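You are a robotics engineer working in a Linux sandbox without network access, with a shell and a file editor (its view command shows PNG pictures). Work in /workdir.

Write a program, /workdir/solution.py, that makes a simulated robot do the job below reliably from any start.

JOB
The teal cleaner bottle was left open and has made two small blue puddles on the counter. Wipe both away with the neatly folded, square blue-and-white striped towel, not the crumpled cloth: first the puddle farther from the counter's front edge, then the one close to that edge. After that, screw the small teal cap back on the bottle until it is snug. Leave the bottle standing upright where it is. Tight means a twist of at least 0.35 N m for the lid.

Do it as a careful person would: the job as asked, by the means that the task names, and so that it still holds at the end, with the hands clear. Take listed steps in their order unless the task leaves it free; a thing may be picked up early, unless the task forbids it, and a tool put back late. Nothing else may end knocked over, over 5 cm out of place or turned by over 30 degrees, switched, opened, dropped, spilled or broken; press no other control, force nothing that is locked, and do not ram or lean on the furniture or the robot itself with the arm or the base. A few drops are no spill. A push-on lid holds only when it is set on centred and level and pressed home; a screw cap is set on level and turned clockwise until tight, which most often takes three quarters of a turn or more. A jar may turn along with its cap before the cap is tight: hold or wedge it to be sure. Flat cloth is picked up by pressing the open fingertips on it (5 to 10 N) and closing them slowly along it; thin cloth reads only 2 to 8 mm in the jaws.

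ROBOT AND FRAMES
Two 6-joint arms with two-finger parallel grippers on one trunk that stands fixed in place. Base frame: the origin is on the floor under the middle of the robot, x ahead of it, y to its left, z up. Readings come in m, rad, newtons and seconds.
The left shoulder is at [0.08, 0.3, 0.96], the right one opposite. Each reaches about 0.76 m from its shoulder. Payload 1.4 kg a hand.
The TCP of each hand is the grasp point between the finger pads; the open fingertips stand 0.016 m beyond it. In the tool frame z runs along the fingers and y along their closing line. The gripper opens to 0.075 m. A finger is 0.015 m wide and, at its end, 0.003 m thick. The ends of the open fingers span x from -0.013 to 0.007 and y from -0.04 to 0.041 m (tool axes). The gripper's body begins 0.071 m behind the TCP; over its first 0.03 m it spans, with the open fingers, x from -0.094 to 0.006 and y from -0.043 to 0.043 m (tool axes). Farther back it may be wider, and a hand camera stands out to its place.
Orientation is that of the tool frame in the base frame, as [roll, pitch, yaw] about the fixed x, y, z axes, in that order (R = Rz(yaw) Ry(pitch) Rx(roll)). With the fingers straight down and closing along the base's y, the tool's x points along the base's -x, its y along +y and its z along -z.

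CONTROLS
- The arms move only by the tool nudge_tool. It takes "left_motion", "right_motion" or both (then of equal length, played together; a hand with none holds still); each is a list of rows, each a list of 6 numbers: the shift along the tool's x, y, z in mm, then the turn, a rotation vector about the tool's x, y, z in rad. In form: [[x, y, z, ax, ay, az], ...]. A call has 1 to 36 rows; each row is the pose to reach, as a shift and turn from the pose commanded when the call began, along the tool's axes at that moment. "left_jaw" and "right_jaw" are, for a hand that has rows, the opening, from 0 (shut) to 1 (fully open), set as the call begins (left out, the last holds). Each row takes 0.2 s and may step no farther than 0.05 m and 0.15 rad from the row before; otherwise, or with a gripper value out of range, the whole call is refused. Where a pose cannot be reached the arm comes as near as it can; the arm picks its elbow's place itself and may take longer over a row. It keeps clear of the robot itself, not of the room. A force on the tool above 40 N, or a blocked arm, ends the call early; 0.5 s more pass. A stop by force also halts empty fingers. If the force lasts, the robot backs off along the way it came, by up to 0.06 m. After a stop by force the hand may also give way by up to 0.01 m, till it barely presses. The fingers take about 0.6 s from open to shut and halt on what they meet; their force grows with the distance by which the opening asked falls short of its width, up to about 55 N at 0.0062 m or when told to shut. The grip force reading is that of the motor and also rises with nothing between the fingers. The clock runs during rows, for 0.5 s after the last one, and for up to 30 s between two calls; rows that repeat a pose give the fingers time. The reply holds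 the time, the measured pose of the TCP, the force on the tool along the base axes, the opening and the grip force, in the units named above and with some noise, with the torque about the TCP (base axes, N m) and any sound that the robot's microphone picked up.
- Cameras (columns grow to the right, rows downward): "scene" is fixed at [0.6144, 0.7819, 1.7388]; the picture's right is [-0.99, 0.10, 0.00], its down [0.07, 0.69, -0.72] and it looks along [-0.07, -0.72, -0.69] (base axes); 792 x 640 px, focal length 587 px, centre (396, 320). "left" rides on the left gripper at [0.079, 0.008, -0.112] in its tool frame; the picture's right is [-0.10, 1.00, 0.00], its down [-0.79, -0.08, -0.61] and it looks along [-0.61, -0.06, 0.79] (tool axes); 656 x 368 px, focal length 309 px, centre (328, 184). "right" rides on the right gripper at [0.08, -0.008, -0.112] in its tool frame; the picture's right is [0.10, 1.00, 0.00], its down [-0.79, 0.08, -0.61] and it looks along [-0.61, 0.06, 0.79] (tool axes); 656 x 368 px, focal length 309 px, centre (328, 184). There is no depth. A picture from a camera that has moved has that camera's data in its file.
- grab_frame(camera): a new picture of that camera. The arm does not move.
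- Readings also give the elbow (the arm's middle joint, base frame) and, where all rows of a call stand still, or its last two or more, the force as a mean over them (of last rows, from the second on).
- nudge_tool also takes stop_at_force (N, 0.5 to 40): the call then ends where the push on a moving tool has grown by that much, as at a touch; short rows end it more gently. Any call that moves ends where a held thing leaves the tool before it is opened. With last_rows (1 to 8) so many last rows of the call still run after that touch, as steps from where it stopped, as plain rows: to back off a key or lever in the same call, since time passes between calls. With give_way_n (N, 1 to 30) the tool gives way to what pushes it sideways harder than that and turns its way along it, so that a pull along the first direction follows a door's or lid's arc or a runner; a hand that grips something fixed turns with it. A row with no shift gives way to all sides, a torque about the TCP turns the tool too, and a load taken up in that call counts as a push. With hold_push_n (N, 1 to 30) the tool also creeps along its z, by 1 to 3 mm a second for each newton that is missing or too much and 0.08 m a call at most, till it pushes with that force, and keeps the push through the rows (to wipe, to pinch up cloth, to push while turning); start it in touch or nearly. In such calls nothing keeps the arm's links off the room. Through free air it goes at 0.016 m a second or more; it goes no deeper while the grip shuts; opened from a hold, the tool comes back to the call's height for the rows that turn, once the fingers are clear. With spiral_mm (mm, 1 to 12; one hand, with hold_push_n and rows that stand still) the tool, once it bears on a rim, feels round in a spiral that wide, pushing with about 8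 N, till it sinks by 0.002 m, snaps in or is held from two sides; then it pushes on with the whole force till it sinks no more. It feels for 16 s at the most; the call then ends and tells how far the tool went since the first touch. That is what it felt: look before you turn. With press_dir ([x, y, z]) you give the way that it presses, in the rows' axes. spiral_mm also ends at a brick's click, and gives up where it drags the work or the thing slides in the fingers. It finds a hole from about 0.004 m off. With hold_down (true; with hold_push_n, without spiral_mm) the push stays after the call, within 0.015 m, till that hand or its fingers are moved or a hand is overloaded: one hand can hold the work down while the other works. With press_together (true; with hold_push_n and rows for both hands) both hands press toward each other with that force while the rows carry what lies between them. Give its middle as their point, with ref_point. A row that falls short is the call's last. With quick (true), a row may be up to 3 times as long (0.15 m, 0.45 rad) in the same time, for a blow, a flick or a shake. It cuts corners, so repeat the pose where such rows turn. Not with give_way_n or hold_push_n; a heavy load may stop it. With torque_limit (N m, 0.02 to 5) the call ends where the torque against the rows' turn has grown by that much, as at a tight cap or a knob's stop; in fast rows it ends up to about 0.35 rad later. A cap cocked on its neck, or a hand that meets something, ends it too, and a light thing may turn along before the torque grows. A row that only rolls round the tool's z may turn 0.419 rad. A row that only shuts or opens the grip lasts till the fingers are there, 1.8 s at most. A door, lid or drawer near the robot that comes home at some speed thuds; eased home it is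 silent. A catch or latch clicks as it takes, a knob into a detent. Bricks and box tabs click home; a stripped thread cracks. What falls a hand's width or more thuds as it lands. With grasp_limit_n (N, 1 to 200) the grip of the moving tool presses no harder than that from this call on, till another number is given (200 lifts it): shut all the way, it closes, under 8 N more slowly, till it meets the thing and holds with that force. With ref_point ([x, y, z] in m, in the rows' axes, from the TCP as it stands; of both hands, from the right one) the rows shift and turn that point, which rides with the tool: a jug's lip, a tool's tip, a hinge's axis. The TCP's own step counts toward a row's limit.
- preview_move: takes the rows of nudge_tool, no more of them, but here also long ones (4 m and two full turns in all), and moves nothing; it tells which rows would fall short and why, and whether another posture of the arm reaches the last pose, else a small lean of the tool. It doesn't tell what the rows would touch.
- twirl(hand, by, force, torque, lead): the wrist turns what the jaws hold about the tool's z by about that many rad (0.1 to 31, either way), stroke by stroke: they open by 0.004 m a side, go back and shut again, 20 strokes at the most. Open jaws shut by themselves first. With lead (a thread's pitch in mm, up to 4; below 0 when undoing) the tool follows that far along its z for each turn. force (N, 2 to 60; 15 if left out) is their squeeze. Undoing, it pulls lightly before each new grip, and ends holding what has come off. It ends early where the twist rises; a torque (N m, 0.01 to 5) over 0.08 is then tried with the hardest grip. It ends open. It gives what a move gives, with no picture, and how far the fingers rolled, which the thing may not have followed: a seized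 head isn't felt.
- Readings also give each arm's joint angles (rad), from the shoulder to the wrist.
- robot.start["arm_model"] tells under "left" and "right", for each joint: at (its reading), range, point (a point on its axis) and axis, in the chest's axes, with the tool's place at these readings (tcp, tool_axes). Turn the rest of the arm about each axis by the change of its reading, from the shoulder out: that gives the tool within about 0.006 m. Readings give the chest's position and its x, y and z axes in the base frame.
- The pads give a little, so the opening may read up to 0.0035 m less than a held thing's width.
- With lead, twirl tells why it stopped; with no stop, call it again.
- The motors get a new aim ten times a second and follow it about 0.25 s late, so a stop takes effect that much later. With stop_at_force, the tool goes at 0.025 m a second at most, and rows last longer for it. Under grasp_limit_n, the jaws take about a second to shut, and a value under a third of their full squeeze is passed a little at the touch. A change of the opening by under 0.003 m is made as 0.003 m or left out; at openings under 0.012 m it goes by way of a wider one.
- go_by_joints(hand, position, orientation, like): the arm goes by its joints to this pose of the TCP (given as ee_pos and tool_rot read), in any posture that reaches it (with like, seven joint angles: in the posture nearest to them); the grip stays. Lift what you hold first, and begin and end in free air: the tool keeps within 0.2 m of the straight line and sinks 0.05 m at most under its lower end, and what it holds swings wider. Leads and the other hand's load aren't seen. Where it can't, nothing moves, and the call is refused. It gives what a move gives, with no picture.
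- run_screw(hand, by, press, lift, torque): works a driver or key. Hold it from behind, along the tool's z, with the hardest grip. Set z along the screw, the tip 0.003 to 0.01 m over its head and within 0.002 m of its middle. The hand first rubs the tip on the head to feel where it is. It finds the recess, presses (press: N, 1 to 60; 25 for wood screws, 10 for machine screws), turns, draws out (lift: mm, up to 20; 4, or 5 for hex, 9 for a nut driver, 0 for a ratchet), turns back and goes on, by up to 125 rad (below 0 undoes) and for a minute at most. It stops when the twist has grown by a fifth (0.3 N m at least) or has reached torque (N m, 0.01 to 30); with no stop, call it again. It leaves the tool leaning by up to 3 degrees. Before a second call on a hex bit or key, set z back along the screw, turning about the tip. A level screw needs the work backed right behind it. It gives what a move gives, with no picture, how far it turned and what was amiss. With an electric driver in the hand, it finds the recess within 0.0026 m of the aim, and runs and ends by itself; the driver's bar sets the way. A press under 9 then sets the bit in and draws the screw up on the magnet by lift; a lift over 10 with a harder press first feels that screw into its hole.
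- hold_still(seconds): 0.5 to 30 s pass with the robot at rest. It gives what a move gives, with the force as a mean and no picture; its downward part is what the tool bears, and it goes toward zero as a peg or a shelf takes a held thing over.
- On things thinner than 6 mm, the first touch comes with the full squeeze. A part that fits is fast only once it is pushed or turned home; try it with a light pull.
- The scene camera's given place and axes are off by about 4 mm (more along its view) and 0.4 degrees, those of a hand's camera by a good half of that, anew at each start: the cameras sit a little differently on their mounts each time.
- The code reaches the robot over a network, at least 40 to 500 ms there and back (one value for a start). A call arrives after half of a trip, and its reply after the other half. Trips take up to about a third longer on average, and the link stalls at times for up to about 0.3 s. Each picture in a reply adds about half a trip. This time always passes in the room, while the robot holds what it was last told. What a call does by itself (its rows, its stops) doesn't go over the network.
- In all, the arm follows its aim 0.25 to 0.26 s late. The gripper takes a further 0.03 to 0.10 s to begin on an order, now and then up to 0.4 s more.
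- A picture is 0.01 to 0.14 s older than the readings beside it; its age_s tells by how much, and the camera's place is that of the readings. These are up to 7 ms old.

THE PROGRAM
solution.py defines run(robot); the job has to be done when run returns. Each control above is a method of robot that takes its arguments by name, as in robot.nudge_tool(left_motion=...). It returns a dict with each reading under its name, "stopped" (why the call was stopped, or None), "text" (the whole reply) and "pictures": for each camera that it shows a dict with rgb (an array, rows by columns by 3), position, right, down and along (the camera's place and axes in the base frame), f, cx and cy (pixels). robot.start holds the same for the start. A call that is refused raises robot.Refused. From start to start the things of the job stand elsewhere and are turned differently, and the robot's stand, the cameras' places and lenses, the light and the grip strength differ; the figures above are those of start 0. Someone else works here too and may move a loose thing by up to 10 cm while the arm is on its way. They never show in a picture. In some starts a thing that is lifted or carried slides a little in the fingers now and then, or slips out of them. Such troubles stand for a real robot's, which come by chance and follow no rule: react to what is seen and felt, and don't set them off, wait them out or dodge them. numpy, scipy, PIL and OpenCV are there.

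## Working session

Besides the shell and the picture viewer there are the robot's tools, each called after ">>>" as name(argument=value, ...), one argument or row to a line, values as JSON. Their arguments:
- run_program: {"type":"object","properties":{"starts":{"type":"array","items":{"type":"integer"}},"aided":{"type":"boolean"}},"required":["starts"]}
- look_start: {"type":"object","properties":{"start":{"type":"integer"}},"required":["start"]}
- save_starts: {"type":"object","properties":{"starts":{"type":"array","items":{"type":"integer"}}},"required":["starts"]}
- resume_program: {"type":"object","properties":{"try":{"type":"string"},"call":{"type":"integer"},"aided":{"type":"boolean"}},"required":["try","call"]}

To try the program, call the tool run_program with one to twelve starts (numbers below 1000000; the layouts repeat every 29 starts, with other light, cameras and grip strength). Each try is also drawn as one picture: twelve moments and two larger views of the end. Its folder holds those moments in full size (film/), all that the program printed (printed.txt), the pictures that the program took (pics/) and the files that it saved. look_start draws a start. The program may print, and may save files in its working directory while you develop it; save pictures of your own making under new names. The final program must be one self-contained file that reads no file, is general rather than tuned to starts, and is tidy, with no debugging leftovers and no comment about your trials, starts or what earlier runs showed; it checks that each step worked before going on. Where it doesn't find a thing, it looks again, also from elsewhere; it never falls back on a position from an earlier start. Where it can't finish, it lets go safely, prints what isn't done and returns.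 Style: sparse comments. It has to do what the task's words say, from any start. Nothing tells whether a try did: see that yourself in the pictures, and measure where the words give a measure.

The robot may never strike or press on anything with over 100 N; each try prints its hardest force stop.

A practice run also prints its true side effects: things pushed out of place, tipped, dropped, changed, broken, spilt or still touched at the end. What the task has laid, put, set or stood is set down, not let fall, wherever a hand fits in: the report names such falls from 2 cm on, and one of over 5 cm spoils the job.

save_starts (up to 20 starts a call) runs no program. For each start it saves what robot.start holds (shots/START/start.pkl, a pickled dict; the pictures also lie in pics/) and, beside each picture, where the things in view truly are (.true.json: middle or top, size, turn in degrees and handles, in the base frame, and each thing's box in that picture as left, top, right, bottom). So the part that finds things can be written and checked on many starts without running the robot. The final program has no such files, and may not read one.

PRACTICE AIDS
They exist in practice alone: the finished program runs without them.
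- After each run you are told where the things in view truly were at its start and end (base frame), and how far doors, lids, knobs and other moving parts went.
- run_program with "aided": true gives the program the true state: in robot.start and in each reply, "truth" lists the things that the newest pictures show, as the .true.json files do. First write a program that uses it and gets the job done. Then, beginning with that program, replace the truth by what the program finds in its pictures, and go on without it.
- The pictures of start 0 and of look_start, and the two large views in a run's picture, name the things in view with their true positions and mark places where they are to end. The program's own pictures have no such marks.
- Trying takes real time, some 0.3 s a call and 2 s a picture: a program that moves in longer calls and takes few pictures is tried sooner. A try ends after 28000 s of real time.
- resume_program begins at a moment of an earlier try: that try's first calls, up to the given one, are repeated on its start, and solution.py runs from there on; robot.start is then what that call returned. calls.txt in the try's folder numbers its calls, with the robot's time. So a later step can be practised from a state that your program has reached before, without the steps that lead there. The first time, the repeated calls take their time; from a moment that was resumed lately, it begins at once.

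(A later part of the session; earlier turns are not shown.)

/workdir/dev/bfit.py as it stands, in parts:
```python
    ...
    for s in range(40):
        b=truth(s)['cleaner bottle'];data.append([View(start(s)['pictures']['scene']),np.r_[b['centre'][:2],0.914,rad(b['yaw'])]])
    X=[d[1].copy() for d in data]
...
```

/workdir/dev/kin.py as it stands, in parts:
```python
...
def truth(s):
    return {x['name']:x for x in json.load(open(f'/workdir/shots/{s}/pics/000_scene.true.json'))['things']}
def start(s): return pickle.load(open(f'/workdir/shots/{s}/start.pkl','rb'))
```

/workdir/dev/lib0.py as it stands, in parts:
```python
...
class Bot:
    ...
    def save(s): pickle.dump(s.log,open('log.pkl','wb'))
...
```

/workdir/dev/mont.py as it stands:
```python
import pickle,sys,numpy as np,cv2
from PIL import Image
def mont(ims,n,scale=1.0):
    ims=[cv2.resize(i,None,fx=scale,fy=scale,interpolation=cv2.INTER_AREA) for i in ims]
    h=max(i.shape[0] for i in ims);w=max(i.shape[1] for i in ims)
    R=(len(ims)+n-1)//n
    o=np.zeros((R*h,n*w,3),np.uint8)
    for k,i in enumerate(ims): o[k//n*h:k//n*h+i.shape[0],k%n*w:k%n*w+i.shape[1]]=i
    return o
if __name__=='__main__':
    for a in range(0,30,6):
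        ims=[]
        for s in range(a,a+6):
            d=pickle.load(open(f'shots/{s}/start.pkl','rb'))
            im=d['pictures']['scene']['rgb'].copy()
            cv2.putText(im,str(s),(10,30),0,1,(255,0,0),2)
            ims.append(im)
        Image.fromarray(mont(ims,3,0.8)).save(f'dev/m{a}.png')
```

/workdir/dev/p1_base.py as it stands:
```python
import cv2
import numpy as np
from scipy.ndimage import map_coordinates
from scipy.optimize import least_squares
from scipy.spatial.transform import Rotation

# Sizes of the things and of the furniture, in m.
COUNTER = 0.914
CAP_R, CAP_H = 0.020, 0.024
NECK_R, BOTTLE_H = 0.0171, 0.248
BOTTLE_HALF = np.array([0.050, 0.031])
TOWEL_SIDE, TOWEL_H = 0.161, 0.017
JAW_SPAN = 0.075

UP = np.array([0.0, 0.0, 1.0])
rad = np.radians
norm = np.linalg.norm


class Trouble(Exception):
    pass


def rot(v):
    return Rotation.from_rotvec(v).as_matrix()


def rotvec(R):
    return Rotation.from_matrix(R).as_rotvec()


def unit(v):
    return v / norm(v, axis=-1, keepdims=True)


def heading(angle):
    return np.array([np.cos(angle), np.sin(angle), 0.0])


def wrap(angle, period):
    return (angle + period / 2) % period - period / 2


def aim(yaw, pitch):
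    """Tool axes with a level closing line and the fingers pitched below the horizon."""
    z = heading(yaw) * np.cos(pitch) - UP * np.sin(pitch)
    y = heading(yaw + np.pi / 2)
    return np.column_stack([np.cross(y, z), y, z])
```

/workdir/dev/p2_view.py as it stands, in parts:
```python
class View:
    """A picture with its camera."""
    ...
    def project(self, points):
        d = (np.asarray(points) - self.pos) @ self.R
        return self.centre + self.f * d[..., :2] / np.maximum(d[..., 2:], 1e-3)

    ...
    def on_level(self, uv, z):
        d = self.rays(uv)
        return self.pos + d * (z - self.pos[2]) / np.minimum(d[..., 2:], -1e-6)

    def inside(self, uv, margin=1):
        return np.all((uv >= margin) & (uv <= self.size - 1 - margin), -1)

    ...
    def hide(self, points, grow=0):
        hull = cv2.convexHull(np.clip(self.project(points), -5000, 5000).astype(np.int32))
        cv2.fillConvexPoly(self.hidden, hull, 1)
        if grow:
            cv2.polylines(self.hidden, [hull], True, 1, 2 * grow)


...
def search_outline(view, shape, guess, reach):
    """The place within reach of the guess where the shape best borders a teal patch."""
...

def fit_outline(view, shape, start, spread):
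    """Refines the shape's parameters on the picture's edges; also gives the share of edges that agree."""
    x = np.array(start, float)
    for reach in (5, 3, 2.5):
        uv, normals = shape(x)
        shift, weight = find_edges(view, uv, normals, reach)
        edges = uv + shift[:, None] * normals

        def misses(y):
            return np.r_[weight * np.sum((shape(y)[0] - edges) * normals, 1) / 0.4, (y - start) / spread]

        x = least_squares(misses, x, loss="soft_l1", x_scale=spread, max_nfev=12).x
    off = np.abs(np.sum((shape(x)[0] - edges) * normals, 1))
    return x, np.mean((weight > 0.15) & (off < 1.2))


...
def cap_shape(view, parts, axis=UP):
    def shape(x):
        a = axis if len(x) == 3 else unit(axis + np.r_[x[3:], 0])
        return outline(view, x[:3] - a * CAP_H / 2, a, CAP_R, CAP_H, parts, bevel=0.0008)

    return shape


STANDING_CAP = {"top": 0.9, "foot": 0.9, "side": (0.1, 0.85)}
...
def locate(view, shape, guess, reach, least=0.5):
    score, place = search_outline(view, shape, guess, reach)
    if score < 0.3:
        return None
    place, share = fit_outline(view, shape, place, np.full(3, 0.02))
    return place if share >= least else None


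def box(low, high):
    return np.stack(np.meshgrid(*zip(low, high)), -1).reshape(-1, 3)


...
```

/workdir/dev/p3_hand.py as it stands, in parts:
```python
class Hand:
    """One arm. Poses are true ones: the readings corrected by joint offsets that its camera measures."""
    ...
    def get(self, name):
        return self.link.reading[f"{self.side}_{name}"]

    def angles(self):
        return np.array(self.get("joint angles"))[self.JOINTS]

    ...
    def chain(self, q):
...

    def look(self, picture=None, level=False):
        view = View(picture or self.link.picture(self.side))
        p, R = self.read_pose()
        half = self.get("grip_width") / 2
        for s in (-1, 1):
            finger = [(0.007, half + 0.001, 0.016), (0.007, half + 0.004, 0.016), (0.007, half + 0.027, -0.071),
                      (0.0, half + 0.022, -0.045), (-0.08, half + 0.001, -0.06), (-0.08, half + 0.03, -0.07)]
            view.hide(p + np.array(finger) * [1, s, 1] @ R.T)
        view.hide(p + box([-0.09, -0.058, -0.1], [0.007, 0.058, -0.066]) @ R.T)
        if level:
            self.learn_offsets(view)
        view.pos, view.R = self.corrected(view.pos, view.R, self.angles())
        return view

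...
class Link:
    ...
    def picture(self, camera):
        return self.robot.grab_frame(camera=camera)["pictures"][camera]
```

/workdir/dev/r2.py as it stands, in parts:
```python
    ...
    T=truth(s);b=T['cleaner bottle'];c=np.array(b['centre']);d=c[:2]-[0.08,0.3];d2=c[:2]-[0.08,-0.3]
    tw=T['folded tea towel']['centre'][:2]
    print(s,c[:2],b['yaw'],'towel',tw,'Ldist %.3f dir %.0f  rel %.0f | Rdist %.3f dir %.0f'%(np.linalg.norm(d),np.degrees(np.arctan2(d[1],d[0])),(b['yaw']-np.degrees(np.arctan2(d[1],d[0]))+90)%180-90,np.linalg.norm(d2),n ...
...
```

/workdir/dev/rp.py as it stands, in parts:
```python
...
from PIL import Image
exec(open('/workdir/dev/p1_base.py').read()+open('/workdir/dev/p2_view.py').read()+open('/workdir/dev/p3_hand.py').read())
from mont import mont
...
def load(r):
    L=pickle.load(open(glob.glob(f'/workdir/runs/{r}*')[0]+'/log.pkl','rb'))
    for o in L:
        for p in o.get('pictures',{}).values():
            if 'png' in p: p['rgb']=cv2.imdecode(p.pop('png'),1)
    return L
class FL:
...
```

View /workdir/dev/v.png

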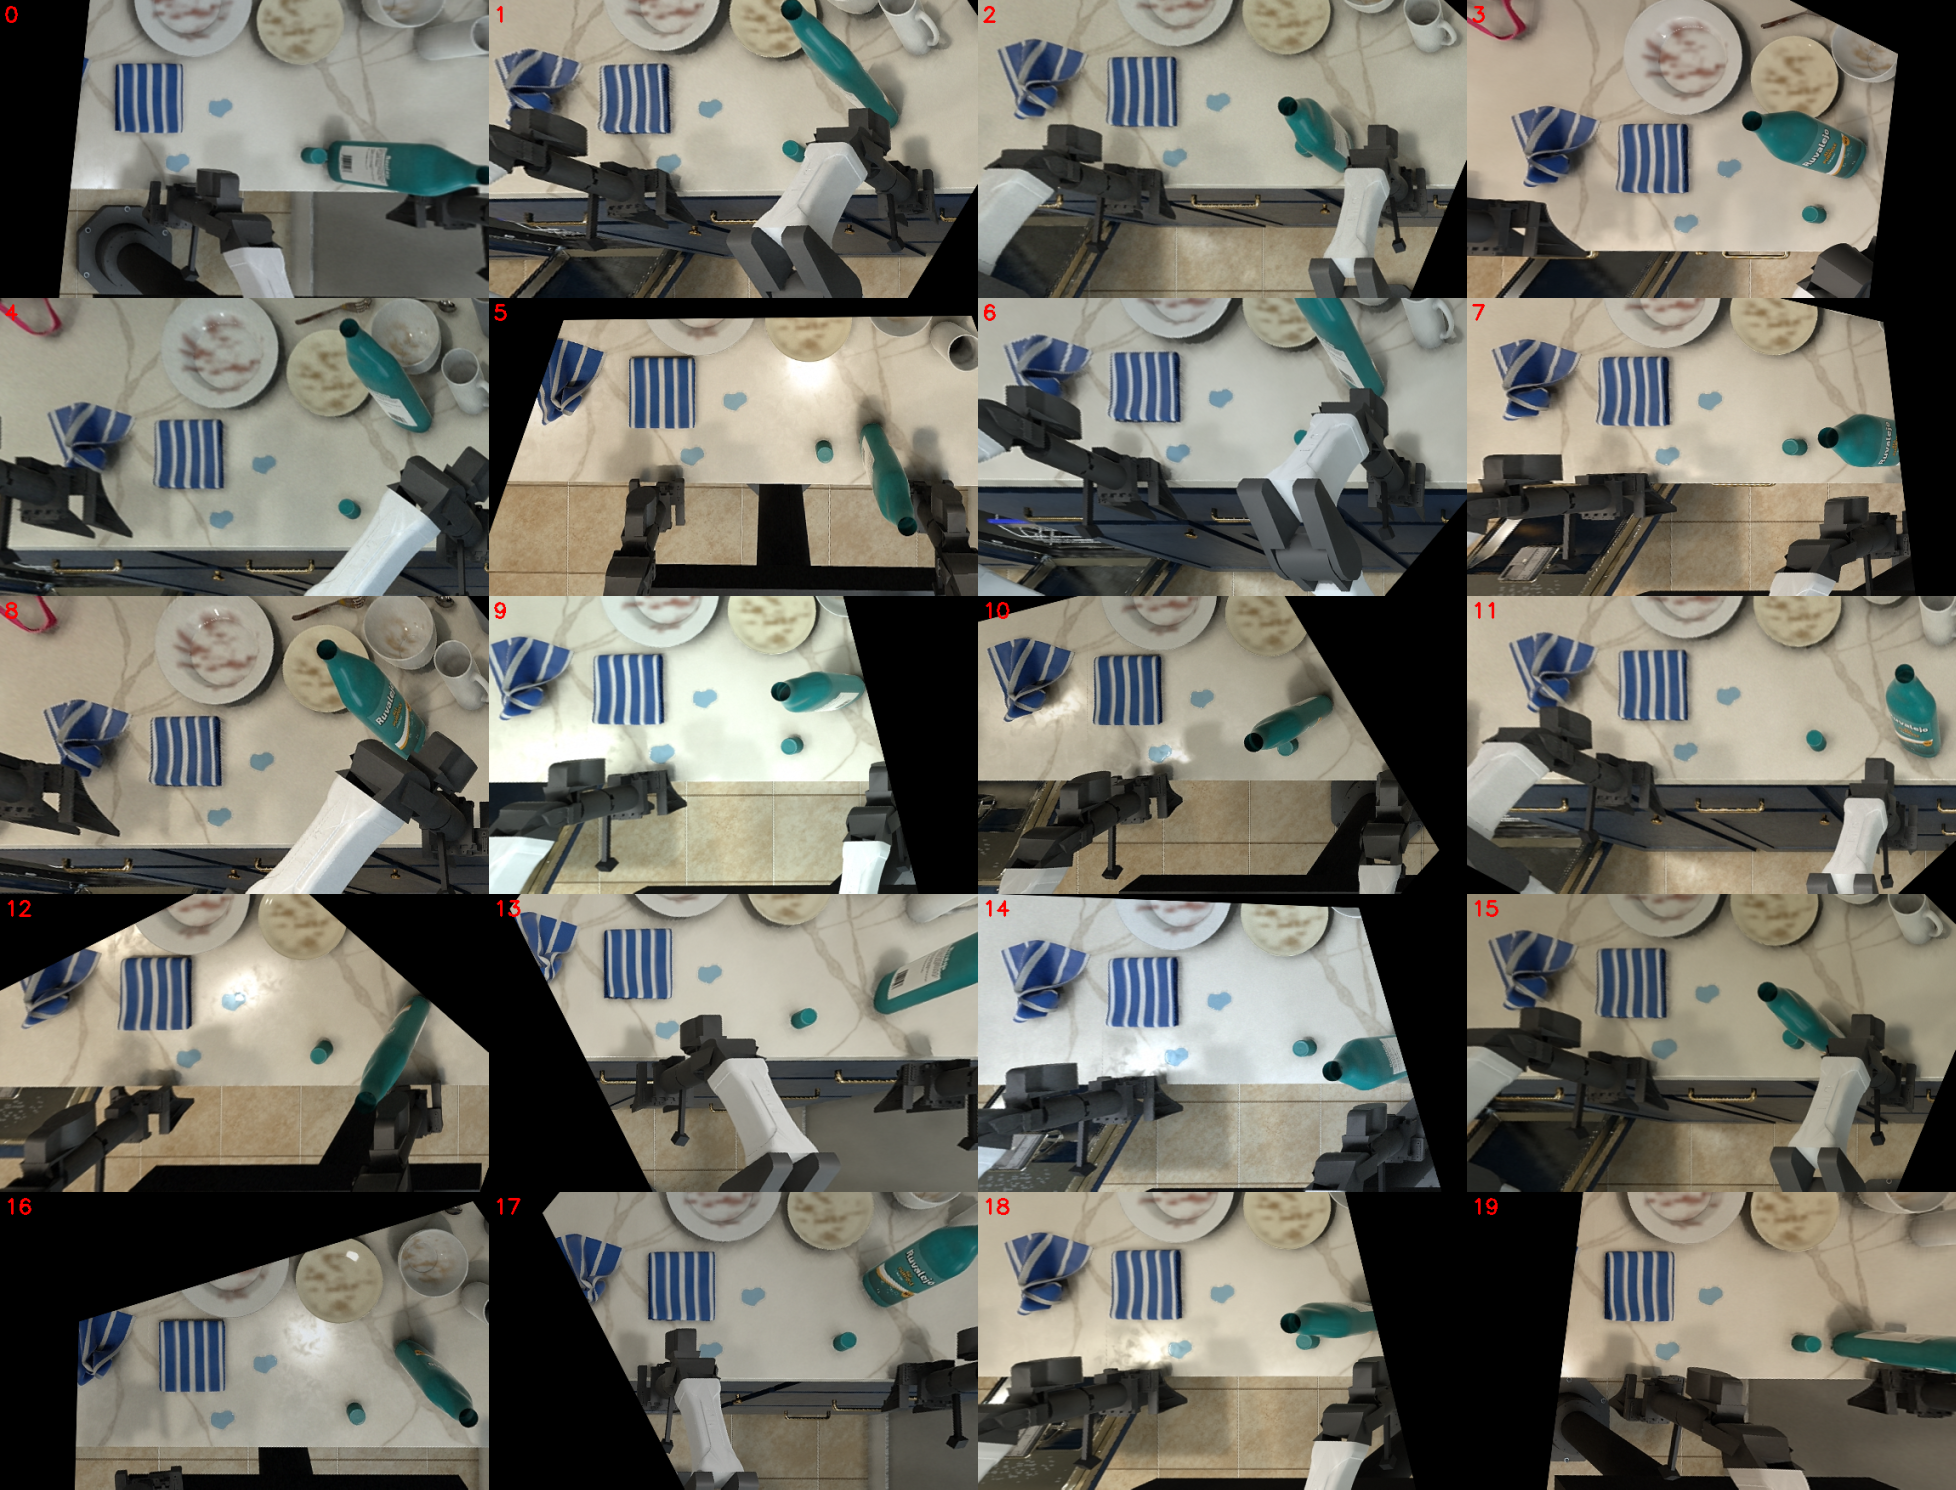

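```bash
cd /workdir/dev; cat > blk.py <<'E'
from rp import *
for r in('007','009','011','005'):
    L=load(r);cmd={};prev=None;print(r)
    for i,o in enumerate(L):
        if 'right_ee_pos' not in o: continue
        rd=lambda s:(np.array(o[s+'_ee_pos']),Rotation.from_euler('xyz',o[s+'_tool_rot']).as_matrix())
        if i==0: cmd={s:rd(s) for s in('left','right')};continue
        name,k=o['call']
        if name=='go_by_joints': cmd[k['hand']]=(np.array(k['position']),Rotation.from_euler('xyz',k['orientation']).as_matrix())
        for s in('left','right'):
            if s+'_motion' in k:
                p,R=cmd[s];rows=np.array(k[s+'_motion']);a=rows[-1];cmd[s]=(p+R@a[:3]/1e3,R@rot(a[3:]))
                m,M=rd(s);gap=norm(cmd[s][0]-m)*1e3;ang=norm(rotvec(cmd[s][1]@M.T))
                if gap>30 or o['stopped']: print(' ',i,s,'gap',round(gap),'ang',round(ang,3),'rows',len(rows),'len',round(norm(a[:3])),o['stopped'] or '')
                if o['stopped']: cmd[s]=rd(s)
E
python3 blk.py | awk 'NR<150' | grep -v "^$" | cut -c1-120 | awk '{printf "%s;",$0} END{print ""}' | fold -w 230
```

```text
007;  71 right gap 42 ang 0.134 rows 7 len 21 ;  72 right gap 62 ang 0.2 rows 7 len 21 ;  73 right gap 92 ang 0.293 rows 7 len 32 ;  74 right gap 134 ang 0.439 rows 7 len 32 stopped in row 7 (right hand): the arm was blocked (hand
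 on something outside;009;  6 right gap 41 ang 0.133 rows 6 len 39 ;  8 right gap 44 ang 0.143 rows 5 len 2 ;  10 right gap 39 ang 0.134 rows 5 len 2 ;  12 right gap 31 ang 0.119 rows 5 len 5 ;  26 right gap 40 ang 0.133 rows 6 le
n 41 ;  28 right gap 43 ang 0.139 rows 5 len 2 ;  30 right gap 38 ang 0.132 rows 5 len 2 ;  41 right gap 43 ang 0.135 rows 6 len 39 ;  43 right gap 45 ang 0.137 rows 5 len 2 ;  45 right gap 40 ang 0.132 rows 5 len 2 ;  47 right ga
p 32 ang 0.109 rows 5 len 5 ;  57 right gap 41 ang 0.143 rows 6 len 38 ;  59 right gap 44 ang 0.141 rows 5 len 2 ;  61 right gap 39 ang 0.133 rows 5 len 2 ;  63 right gap 31 ang 0.107 rows 5 len 5 ;  74 right gap 42 ang 0.136 rows
 6 len 37 ;  76 right gap 45 ang 0.147 rows 5 len 2 ;  78 right gap 40 ang 0.131 rows 5 len 2 ;  80 right gap 32 ang 0.104 rows 5 len 5 ;  89 right gap 43 ang 0.142 rows 6 len 39 ;  91 right gap 46 ang 0.151 rows 5 len 2 ;  93 rig
ht gap 41 ang 0.138 rows 5 len 2 ;  95 right gap 33 ang 0.111 rows 5 len 5 ;  105 right gap 42 ang 0.138 rows 6 len 37 ;  107 right gap 46 ang 0.143 rows 5 len 2 ;  109 right gap 41 ang 0.131 rows 5 len 2 ;  111 right gap 32 ang 0
.11 rows 5 len 5 ;  120 right gap 42 ang 0.143 rows 6 len 38 ;  122 right gap 45 ang 0.146 rows 5 len 2 ;  124 right gap 41 ang 0.13 rows 5 len 2 ;  126 right gap 32 ang 0.107 rows 5 len 5 ;011;  12 right gap 34 ang 0.115 rows 3 l
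en 6 ;  14 right gap 38 ang 0.128 rows 3 len 6 ;  16 right gap 42 ang 0.142 rows 3 len 6 ;  18 right gap 45 ang 0.144 rows 3 len 6 ;  20 right gap 43 ang 0.141 rows 4 len 13 ;  22 right gap 70 ang 0.218 rows 4 len 45 stopped in ro
w 4 (right hand): the arm was blocked; the commanded pose is now ;  41 right gap 34 ang 0.1 rows 3 len 21 ;  42 right gap 64 ang 0.188 rows 3 len 22 stopped in row 3 (right hand): the arm was blocked; the commanded pose is now ;  
43 right gap 32 ang 0.085 rows 6 len 75 ;  45 right gap 70 ang 0.207 rows 4 len 43 stopped in row 4 (right hand): the arm was blocked; the commanded pose is now ;005;  20 left gap 31 ang 0.108 rows 9 len 100 ;
```

```bash
cd /workdir/dev; cat > p4_things.py <<'E'


def bottle_mesh():
    z = np.unique(np.r_[BOTTLE_PROFILE[:, 0], np.arange(0.014, NECK_TOP, 0.008)].round(4))
    a, b, n = (np.interp(z, BOTTLE_PROFILE[:, 0], column)[:, None] for column in BOTTLE_PROFILE.T[1:])
    angle = np.linspace(0, 2 * np.pi, 48, endpoint=False)
    r = (np.abs(np.cos(angle)) ** n + np.abs(np.sin(angle)) ** n) ** (-1 / n)
    mesh = np.stack([a * r * np.cos(angle), b * r * np.sin(angle), z[:, None] + 0 * r], -1)
    mesh = np.concatenate([mesh[:1] * [0.95, 0.95, 1], mesh, mesh[-1:] * [0.97, 0.97, 1]])
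    return mesh, unit(np.cross(np.roll(mesh, -1, 1) - np.roll(mesh, 1, 1), np.gradient(mesh, axis=0)))


BOTTLE_MESH, BOTTLE_NORMALS = bottle_mesh()


def bottle_shape(view, near):
    """The bottle's outline as a function of foot and yaw, for poses near the given one; labels are left out."""
    facing = np.sum(((view.pos - near[:3]) @ rot(UP * near[3]) - BOTTLE_MESH) * BOTTLE_NORMALS, -1)
    i, j = np.nonzero(facing * np.roll(facing, -1, 1) < 0)
    k, m = np.nonzero(facing[:-1, ::2] * facing[1:, ::2] < 0)
    a, b = (np.r_[i, k], np.r_[j, 2 * m]), (np.r_[i, k + 1], np.r_[(j + 1) % facing.shape[1], 2 * m])
    t = (facing[a] / (facing[a] - facing[b]))[:, None]
    points, normals = (M[a] * (1 - t) + M[b] * t for M in (BOTTLE_MESH, BOTTLE_NORMALS))
    label = (np.abs(points[:, 0]) < 0.04) & (points[:, 2] > 0.012) & (points[:, 2] < 0.115)
    keep = ~label & (points[:, 2] < 0.222)

    def shape(x):
        R = rot(UP * (x[3] if len(x) > 3 else near[3]))
        at = x[:3] + points[keep] @ R.T
        uv = view.project(at)
        return uv, unit(view.project(at + 1e-4 * normals[keep] @ R.T) - uv)

    return shape


def fit_bottle(view, guess, reach, yaws):
    """The bottle's foot and yaw, and the share of its outline that the picture bears out."""
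    rough = []
    for yaw in yaws:
        score, foot = search_outline(view, bottle_shape(view, np.r_[guess, yaw]), guess, reach)
        rough.append((score, np.r_[foot, yaw]))
    best = (0.0, None)
    for score, x in sorted(rough, key=lambda item: -item[0])[:5]:
        for _ in range(3):
            x, share = fit_outline(view, bottle_shape(view, x), x, np.array([0.03, 0.03, 0.004, 0.3]),
                                   prior=np.r_[x[:2], COUNTER, x[3]])
        if share > best[0]:
            best = (share, x)
    return best[::-1]


def teal_patches(view):
    mask = cv2.morphologyEx(((view.teal > 0.5) & (view.hidden == 0)).astype(np.uint8), cv2.MORPH_OPEN, np.ones((3, 3)))
    _, _, stats, centres = cv2.connectedComponentsWithStats(mask)
    return [(stats[k, cv2.CC_STAT_AREA], centres[k]) for k in 1 + np.argsort(-stats[1:, cv2.CC_STAT_AREA])]


def within_reach(p):
    return 0.25 < p[0] < 0.85 and abs(p[1]) < 0.6


def find_bottle(view):
    for area, centre in teal_patches(view)[:3]:
        middle = view.on_level(centre, COUNTER + 0.14)
        if within_reach(middle) and area * (norm(middle - view.pos) / view.f) ** 2 > 0.004:
            pose, share = fit_bottle(view, middle - 0.14 * UP, 0.07, rad(np.arange(0, 180, 15)))
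            if share > 0.35:
                return pose
    return None


def hide_bottle(view, pose):
    mesh = (pose[:3] + BOTTLE_MESH @ rot(UP * pose[3]).T)
    for rings in (mesh[:-7], mesh[-8:]):
        view.hide(rings.reshape(-1, 3), grow=3)


def find_cap(view):
    """The cap on the counter, and whether its outline is sure or only a piece of it shows."""
    piece = None
    for area, centre in teal_patches(view)[:8]:
        guess = view.on_level(centre, COUNTER + CAP_H / 2)
        if within_reach(guess) and 1e-4 < area * (norm(guess - view.pos) / view.f) ** 2 < 3e-3:
            place = locate(view, cap_shape(view, STANDING_CAP), guess, 0.025)
            if place is not None:
                return view.on_level(view.project(place), guess[2]), True
            piece = guess if piece is None else piece
    return piece, False


class Plan:
    """The counter from above at one height, with its colour taken as white."""

    CELL = 0.002
    X, Y = np.arange(0.2, 0.9, CELL), np.arange(-0.55, 0.65, CELL)

    def __init__(self, view, z=COUNTER):
        self.view = view
        self.points = np.stack(np.meshgrid(self.X, self.Y, [z], indexing="ij"), -1)[:, :, 0]
        uv = view.project(self.points).astype(np.float32)
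        image = cv2.GaussianBlur(cv2.remap(view.img, uv, None, cv2.INTER_LINEAR), (0, 0), 0.8)
        self.seen = view.inside(uv) & (cv2.remap(view.hidden, uv, None, cv2.INTER_NEAREST) == 0)
        pixels = image[self.seen & (self.points[..., 0] > 0.5)]
        if len(pixels) < 500:
            pixels = image.reshape(-1, 3)
        low, high = np.percentile(pixels.min(1), [40, 80])
        image /= np.median(pixels[(pixels.min(1) >= low) & (pixels.min(1) <= high)], 0) + 1
        self.r, self.g, self.b = image.transpose(2, 0, 1)
        self.blue = (self.b - self.r) / (self.b + self.r + 0.05)
        navy = (self.blue > 0.22) & (self.g < 0.78 * self.b) & (self.b > 0.25) & self.seen
        self.cloth = cv2.morphologyEx(navy.astype(np.uint8), cv2.MORPH_CLOSE, disc(5))

    def edge(self):
        """The x of the counter's front edge."""
        pale = cv2.GaussianBlur(np.minimum(self.b, 1) + 2 * np.minimum(self.blue, 0), (0, 0), 1.0)
        seen = self.seen[6:] & self.seen[:-6]
        step = np.clip(pale[6:] - pale[:-6], -0.2, 0.2) * seen
        x = self.X[3:-3]
        score = step.sum(1) / np.maximum(seen.sum(1), 100) * (x < 0.62)
        if score.max() < 0.06:
            return None
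        peak = (np.abs(x - x[score.argmax()]) < 0.012) * np.maximum(score, 0) ** 4
        found = peak @ x / peak.sum()
        # From the front, it is the lower rim of the slab that stands out.
        return found + max(found - self.view.pos[0], 0) * SLAB / (self.view.pos[2] - COUNTER)

    def towel(self, edge):
        """The middle of the striped square and the heading of its stripes."""
        seen = (self.seen & (self.points[..., 0] > edge)).astype(np.float32)
        evidence = seen * (2.0 * self.cloth - 1).astype(np.float32)
        u, v = np.mgrid[-75:76, -75:76] * self.CELL
        best = (0.0,)
        for yaw in rad(np.arange(0, 90, 3)):
            reach = np.maximum(np.abs(u * np.cos(yaw) + v * np.sin(yaw)), np.abs(v * np.cos(yaw) - u * np.sin(yaw)))
            inner = (reach < TOWEL_SIDE / 2).astype(np.float32)
            kernel = inner - ((reach > TOWEL_SIDE / 2 + 0.006) & (reach < TOWEL_SIDE / 2 + 0.03))
            total = cv2.filter2D(seen, -1, np.abs(kernel), borderType=cv2.BORDER_CONSTANT)
            score = cv2.filter2D(evidence, -1, kernel, borderType=cv2.BORDER_CONSTANT) / (total + 1000)
            score[cv2.filter2D(seen, -1, inner, borderType=cv2.BORDER_CONSTANT) < 0.45 * inner.sum()] = 0
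            if score.max() > best[0]:
                best = (score.max(), self.points.reshape(-1, 3)[score.argmax()], yaw)
        if best[0] < 0.6:
            return None
        score, middle, yaw = best
        core = (norm(self.points - middle, axis=-1) < 0.065) & (cv2.erode(seen, disc(3)) > 0)
        gx, gy = np.gradient(self.blue)
        stripes = (gy[core] - 1j * gx[core]) ** 2
        if abs(stripes.sum()) < 0.6 * np.abs(stripes).sum():
            return None
        along = np.angle(stripes.sum()) / 2
        return middle[:2], along + wrap(yaw - along, np.pi / 2)

    def wet(self):
        pale_blue = (self.blue > 0.09) & (self.g > 0.74 * self.b) & (self.g < 0.985 * self.b) & (self.b > 0.45)
        mask = pale_blue & self.seen & (cv2.dilate(self.cloth, disc(3)) == 0)
        return cv2.morphologyEx(mask.astype(np.uint8), cv2.MORPH_OPEN, disc(1))

    def puddles(self, edge):
        """The middles of the blue patches on the counter's front part, the largest first."""
        mask = cv2.morphologyEx(self.wet(), cv2.MORPH_CLOSE, disc(4))
        mask[(self.X < edge + 0.005) | (self.X > edge + 0.33)] = 0
        _, labels, stats, _ = cv2.connectedComponentsWithStats(mask)
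        areas = stats[:, cv2.CC_STAT_AREA] * self.CELL ** 2
        return [self.points[labels == k].mean(0)[:2] for k in np.argsort(-areas) if k and 4e-4 < areas[k] < 6e-3]
E
python3 - <<'E'
import re
s=open('p1_base.py').read()
s=s.replace('''COUNTER = 0.914
CAP_R, CAP_H = 0.020, 0.024
NECK_R, BOTTLE_H = 0.0171, 0.248
BOTTLE_HALF = np.array([0.050, 0.031])
''','''COUNTER, SLAB = 0.914, 0.03
CAP_R, CAP_H = 0.020, 0.024
NECK_R, NECK_TOP = 0.0171, 0.235
BOTTLE_PROFILE = np.array([  # height, half length, half width, squareness
    [0.000, 0.0460, 0.0270, 3.0], [0.004, 0.0495, 0.0300, 3.0], [0.155, 0.0498, 0.0300, 2.9],
    [0.166, 0.0480, 0.0290, 2.6], [0.190, 0.0346, 0.0245, 2.3], [0.210, 0.0230, 0.0203, 2.1],
    [0.222, 0.0182, 0.0174, 2.0], [NECK_TOP, NECK_R, NECK_R, 2.0]])
''')
s+='''

def disc(radius):
    return cv2.getStructuringElement(cv2.MORPH_ELLIPSE, (2 * radius + 1,) * 2)
'''
open('p1_base.py','w').write(s)
s=open('p2_view.py').read()
s=s.replace('def fit_outline(view, shape, start, spread):','def fit_outline(view, shape, start, spread, prior=None):').replace('''    x = np.array(start, float)
''','''    x = np.array(start, float)
    prior = start if prior is None else prior
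''').replace('(y - start) / spread]','(y - prior) / spread]')
open('p2_view.py','w').write(s)
s=open('p3_hand.py').read()
s=s.replace('''    def look(self,''','''    def cover(self, view):
        """Marks what this arm hides in another camera's picture."""
        p, R, _, points = self.chain(self.angles() + self.offsets)
        joints = [points[1], points[2], points[3], points[4], p + R @ [-0.044, 0, -0.11]]
        for a, b in zip(joints, joints[1:]):
            view.hide(np.vstack([end + box([-0.04] * 3, [0.04] * 3) for end in (a, b)]), grow=3)
        view.hide(p + hand_hull(self.get("grip_width"))[:-8] @ R.T, grow=5)
        view.hide(p + box([-0.02, -0.02, -0.13], [0.095, 0.02, -0.095]) @ R.T, grow=3)

    def look(self,''')
s='''def hand_hull(opening):
    """Points on the fingers, the gripper's body, the wrist and, last, the camera, in tool axes."""
    half = opening / 2
    finger = np.array([(0.007, half + 0.004, 0.016), (-0.013, half + 0.004, 0.016), (0.007, half + 0.012, -0.015),
                       (0.007, half + 0.022, -0.045), (-0.055, half + 0.022, -0.045), (0.007, half + 0.028, -0.071),
                       (-0.094, half + 0.028, -0.071)])
    return np.vstack([finger, finger * [1, -1, 1], [(-0.044, 0, -0.071), (0.006, 0, -0.071)],
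                      box([-0.094, -0.048, -0.1], [0.006, 0.048, -0.071]),
                      box([-0.08, -0.035, -0.2], [-0.01, 0.035, -0.14]),
                      box([0.067, -0.02, -0.124], [0.092, 0.02, -0.1])])


'''+s
open('p3_hand.py','w').write(s)
s=open('rp.py').read()
s=s.replace("+open('/workdir/dev/p3_hand.py').read())","+open('/workdir/dev/p3_hand.py').read()+open('/workdir/dev/p4_things.py').read())")
open('rp.py','w').write(s)
E
cat > t5.py <<'E'
from rp import *
from kin import start,truth
from multiprocessing import Pool
def one(s):
    S=start(s);T=truth(s);link=FL(S);v=View(S['pictures']['scene']);t=time.time()
    b=find_bottle(v);t1=time.time()-t;tb=T['cleaner bottle'];out=f'{s} '
    if b is None: out+='NO BOTTLE '
    else:
        _,sh=fit_outline(v,bottle_shape(v,b),b,np.array([0.03,0.03,0.004,0.3]))
        out+=f"bottle {np.round((b[:3]-np.r_[tb['centre'][:2],0.914])*1e3)} yaw {np.degrees(wrap(b[3]-rad(tb['yaw']),np.pi)):.1f} sh {sh:.2f} ";hide_bottle(v,b)
    c,sure=find_cap(v);tw=np.array(T['folded tea towel']['centre'][:2])
    out+=f"| cap {None if c is None else np.round((c[:2]-tw-[-0.13,-0.38])*1e3)} {sure} "
    for side in('left','right'): Hand(link,side).cover(v)
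    P=Plan(v);e=P.edge();out+=f"| edge {None if e is None else round((e-tw[0]+0.223)*1e3)} "
    w=Plan(v,COUNTER+TOWEL_H/2).towel(e);out+=f"| towel {None if w is None else (np.round((w[0]-tw)*1e3),round(np.degrees(w[1])))} "
    out+=f"| pud {[np.round((p-tw)*1e3).tolist() for p in P.puddles(e)]} t {t1:.1f} {time.time()-t:.1f}"
    im=np.clip(np.stack([P.r,P.g,P.b],-1)*200,0,255).astype(np.uint8);im[~P.seen]//=2;im[P.wet()>0]=(255,0,0);im[P.cloth>0,1]=200
    return out,im[::-1,::-1]
R=Pool(6).map(one,range(40))
for o,_ in R: print(o)
Image.fromarray(mont([i for _,i in R],5,0.62)).save('v.png')
E
nproc; OMP_NUM_THREADS=1 python3 t5.py
```

```text
2
0 bottle [-16.  -5.  -7.] yaw -0.9 sh 0.97 | cap [-14.   5.] True | edge -5 | towel (array([-10.,   6.]), -3) | pud [[-32.0, -167.0], [-148.0, -392.0], [-159.0, -65.0], [3.0, -76.0]] t 1.8 4.3
1 bottle [  4.  13. -11.] yaw 3.3 sh 0.66 | cap [-11.   2.] True | edge -2 | towel (array([-20.,  -6.]), 3) | pud [[-34.0, -169.0], [-159.0, -80.0], [-125.0, -350.0]] t 2.2 4.8
2 bottle [-1.  2.  3.] yaw 2.7 sh 0.48 | cap [-8. 16.] False | edge 7 | towel (array([ 0., -2.]), -3) | pud [[-149.0, -61.0], [-19.0, -163.0], [77.0, 342.0]] t 2.4 5.0
3 bottle [-3. 10. -9.] yaw 2.0 sh 0.71 | cap [-6.  4.] True | edge 1 | towel (array([-4., -4.]), -3) | pud [[-24.0, -165.0], [-154.0, -64.0], [-136.0, -363.0], [56.0, 327.0]] t 2.6 5.2
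4 bottle [  6.   6. -10.] yaw -2.1 sh 0.98 | cap [-1.  1.] True | edge 8 | towel (array([ -2., -12.]), -3) | pud [[-149.0, -69.0], [-20.0, -169.0], [-118.0, -359.0], [59.0, 320.0]] t 1.4 3.9
5 bottle [-13. -10. -13.] yaw -1.6 sh 0.75 | cap [-2. -6.] True | edge 6 | towel (array([  2., -12.]), -3) | pud [[-150.0, -76.0], [-21.0, -177.0], [-148.0, -390.0]] t 2.1 4.8
6 bottle [14.  7. -9.] yaw -1.0 sh 0.73 | cap [17. 15.] False | edge 17 | towel (array([  4., -10.]), -3) | pud [[-15.0, -169.0], [-143.0, -69.0], [62.0, 319.0]] t 2.3 4.9
7 bottle [ -0.   5. -11.] yaw -7.5 sh 0.42 | cap [-0. -1.] True | edge 8 | towel (array([-2., -8.]), 3) | pud [[-20.0, -170.0], [-150.0, -70.0], [-132.0, -364.0], [57.0, 320.0], [-13.0, 87.0]] t 3.1 5.8
8 bottle [10. 10. -8.] yaw -0.3 sh 0.77 | cap None False | edge 9 | towel (array([ 0., -2.]), 3) | pud [[-149.0, -64.0], [-18.0, -164.0], [-1.0, 91.0]] t 1.7 4.3
9 bottle [ 1. 12. -3.] yaw -1.1 sh 0.56 | cap [-0. 10.] True | edge -19 | towel (array([0., 6.]), 3) | pud [[-150.0, -56.0], [-19.0, -157.0], [-135.0, -358.0]] t 2.9 5.5
10 bottle [ 1. -2.  2.] yaw -0.9 sh 0.43 | cap [ 1. -5.] True | edge 9 | towel (array([  0., -20.]), 3) | pud [[-149.0, -77.0], [-20.0, -175.0], [-142.0, -376.0], [-23.0, 74.0]] t 3.3 6.0
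11 bottle [ 6.  3. -2.] yaw -0.3 sh 0.46 | cap [4. 4.] True | edge 14 | towel (array([ 6., -2.]), -3) | pud [[-145.0, -62.0], [-14.0, -163.0], [-118.0, -369.0]] t 2.2 4.9
12 bottle [-16.  11.  -7.] yaw 2.9 sh 0.52 | cap [-13.  16.] True | edge -8 | towel (array([-10.,  20.]), 3) | pud [[-30.0, -149.0], [-165.0, -43.0], [-160.0, -350.0]] t 3.3 5.9
13 bottle [ 7. -6. -5.] yaw -1.1 sh 0.82 | cap [3. 2.] True | edge 14 | towel (array([0., 6.]), 3) | pud [[-17.0, -167.0], [-121.0, -396.0], [-147.0, -66.0], [18.0, -77.0]] t 1.5 4.4
14 bottle [-9.  0. -2.] yaw -5.6 sh 0.49 | cap [-10.   2.] True | edge -39 | towel (array([-10.,  -4.]), 3) | pud [[-30.0, -166.0], [-161.0, -67.0], [-144.0, -362.0]] t 2.4 4.2
15 bottle [ 5.  8. -7.] yaw 6.7 sh 0.45 | cap [5. 5.] True | edge 13 | towel (array([ 6., -4.]), -3) | pud [[-143.0, -63.0], [-13.0, -164.0], [-124.0, -361.0], [65.0, 330.0]] t 2.2 4.4
16 bottle [-26. -14. -26.] yaw -3.7 sh 0.63 | cap [-13.  -4.] True | edge -7 | towel (array([-12.,  -4.]), 3) | pud [[-33.0, -172.0], [-164.0, -72.0], [-158.0, -389.0]] t 1.4 4.1
17 bottle [  0.  -9. -14.] yaw 0.0 sh 0.85 | cap [-5.  3.] True | edge 5 | towel (array([-4.,  0.]), -3) | pud [[-24.0, -169.0], [-131.0, -392.0]] t 1.8 4.5
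18 NO BOTTLE | cap [-236.  542.] False | edge 9 | towel (array([  2., -12.]), 3) | pud [[-108.0, -406.0], [-18.0, -173.0], [-149.0, -74.0], [54.0, 317.0]] t 3.8 6.1
19 bottle [-10. -21. -11.] yaw -9.0 sh 0.79 | cap [-4. -1.] True | edge 4 | towel (array([ 0., 10.]), -3) | pud [[-22.0, -171.0], [-152.0, -70.0], [-140.0, -410.0], [11.0, -84.0]] t 1.3 2.9
20 bottle [  7. -11.  -7.] yaw 1.0 sh 0.83 | cap [ 6. -5.] True | edge -240 | towel (array([ 0., 12.]), 3) | pud [[-149.0, -74.0]] t 2.3 4.7
21 bottle [ 8.  8. -7.] yaw 1.0 sh 0.96 | cap [14. 21.] False | edge 11 | towel (array([ 2., -2.]), -3) | pud [[-146.0, -62.0], [-16.0, -163.0], [63.0, 332.0]] t 2.4 5.7
22 bottle [  5.   3. -11.] yaw -0.8 sh 0.66 | cap [-0. -6.] True | edge 7 | towel (array([ -4., -20.]), 3) | pud [[-151.0, -80.0], [-22.0, -178.0]] t 2.0 4.6
23 bottle [ 2. -9. 19.] yaw 6.5 sh 0.41 | cap [1. 0.] False | edge 7 | towel (array([  0., -18.]), 3) | pud [[-21.0, -175.0], [-152.0, -77.0], [-135.0, -373.0]] t 3.0 6.2
24 NO BOTTLE | cap [-1. -4.] True | edge 6 | towel (array([ -4., -16.]), 3) | pud [[-21.0, -174.0], [-151.0, -75.0], [-126.0, -367.0], [-14.0, 80.0]] t 1.8 2.9
25 bottle [-36.  21. -74.] yaw -85.8 sh 0.44 | cap [-3. -8.] True | edge 5 | towel (array([ -2., -12.]), 3) | pud [[-152.0, -77.0], [-22.0, -177.0], [-140.0, -380.0], [-21.0, 73.0]] t 2.4 5.9
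26 bottle [ 9. 16. -7.] yaw 14.0 sh 0.57 | cap [ 2. 13.] True | edge 8 | towel (array([ 2., 16.]), 3) | pud [[-150.0, -50.0], [-17.0, -152.0]] t 2.9 4.6
27 bottle [14.  1. -3.] yaw -0.9 sh 0.62 | cap [11.  0.] True | edge 20 | towel (array([12., -4.]), -3) | pud [[-6.0, -166.0], [-138.0, -66.0], [-112.0, -371.0], [17.0, 89.0]] t 2.3 5.6
28 bottle [17.  8. -1.] yaw -1.5 sh 0.82 | cap [15.  6.] True | edge 23 | towel (array([16.,  4.]), -3) | pud [[-109.0, -365.0], [-3.0, -160.0], [-133.0, -60.0], [6.0, 96.0]] t 2.3 4.7
29 bottle [13.  6.  0.] yaw 1.6 sh 0.58 | cap None False | edge 22 | towel (array([16.,  2.]), -3) | pud [[-4.0, -161.0], [-136.0, -61.0], [-1.0, 94.0]] t 1.8 3.8
30 bottle [-18.  -8. -22.] yaw -6.2 sh 0.66 | cap [-5.  1.] True | edge 3 | towel (array([-4., -2.]), 3) | pud [[-155.0, -69.0], [-25.0, -169.0], [-149.0, -384.0]] t 1.6 3.9
31 bottle [-14.  17. -22.] yaw -0.5 sh 0.53 | cap [ 2. 14.] False | edge 3 | towel (array([-2., -4.]), 3) | pud [[-154.0, -62.0], [-24.0, -164.0]] t 0.8 2.2
32 bottle [  5.   5. -16.] yaw -2.4 sh 0.55 | cap [-1. -0.] True | edge 9 | towel (array([  0., -14.]), -3) | pud [[-149.0, -71.0], [-20.0, -171.0], [-128.0, -374.0], [10.0, 79.0]] t 3.2 6.7
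33 bottle [-13. -12. -18.] yaw -26.1 sh 0.35 | cap [16.  6.] False | edge 9 | towel (array([  4., -12.]), 3) | pud [[-148.0, -67.0], [-18.0, -168.0], [-141.0, -382.0]] t 1.6 3.0
34 bottle [ -9.   6. -16.] yaw 0.6 sh 0.37 | cap None False | edge -49 | towel (array([ -8., -18.]), -3) | pud [[-157.0, -75.0], [-28.0, -174.0], [-18.0, 75.0]] t 3.5 6.3
35 bottle [-4. -7.  2.] yaw 49.5 sh 0.32 | cap [-1.  3.] True | edge 8 | towel (array([ 0., -8.]), 3) | pud [[-150.0, -68.0], [-21.0, -168.0], [-139.0, -362.0], [-52.0, -453.0]] t 1.9 3.4
36 bottle [ 4.  6. -8.] yaw 4.4 sh 0.71 | cap [-3.  1.] True | edge 7 | towel (array([ -6., -10.]), 3) | pud [[-154.0, -69.0], [-23.0, -168.0], [-127.0, -367.0], [-15.0, 85.0]] t 1.0 2.7
37 bottle [ 1.  1. -6.] yaw -2.6 sh 0.47 | cap [-1. -1.] True | edge 6 | towel (array([ 0., -8.]), 3) | pud [[-20.0, -169.0], [-151.0, -68.0], [-132.0, -370.0], [-11.0, 86.0]] t 1.9 3.3
38 NO BOTTLE | cap [7. 4.] True | edge 16 | towel (array([ 8., -8.]), 3) | pud [[-142.0, -65.0], [-13.0, -165.0], [-50.0, -481.0], [-160.0, 5.0], [-131.0, -369.0], [-108.0, -613.0]] t 0.0 2.4
39 bottle [ 8. -9. -9.] yaw -1.1 sh 0.90 | cap [1. 3.] True | edge 14 | towel (array([ 0., 12.]), -3) | pud [[-115.0, -403.0], [23.0, -80.0], [-7.0, -166.0]] t 1.2 2.6
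```

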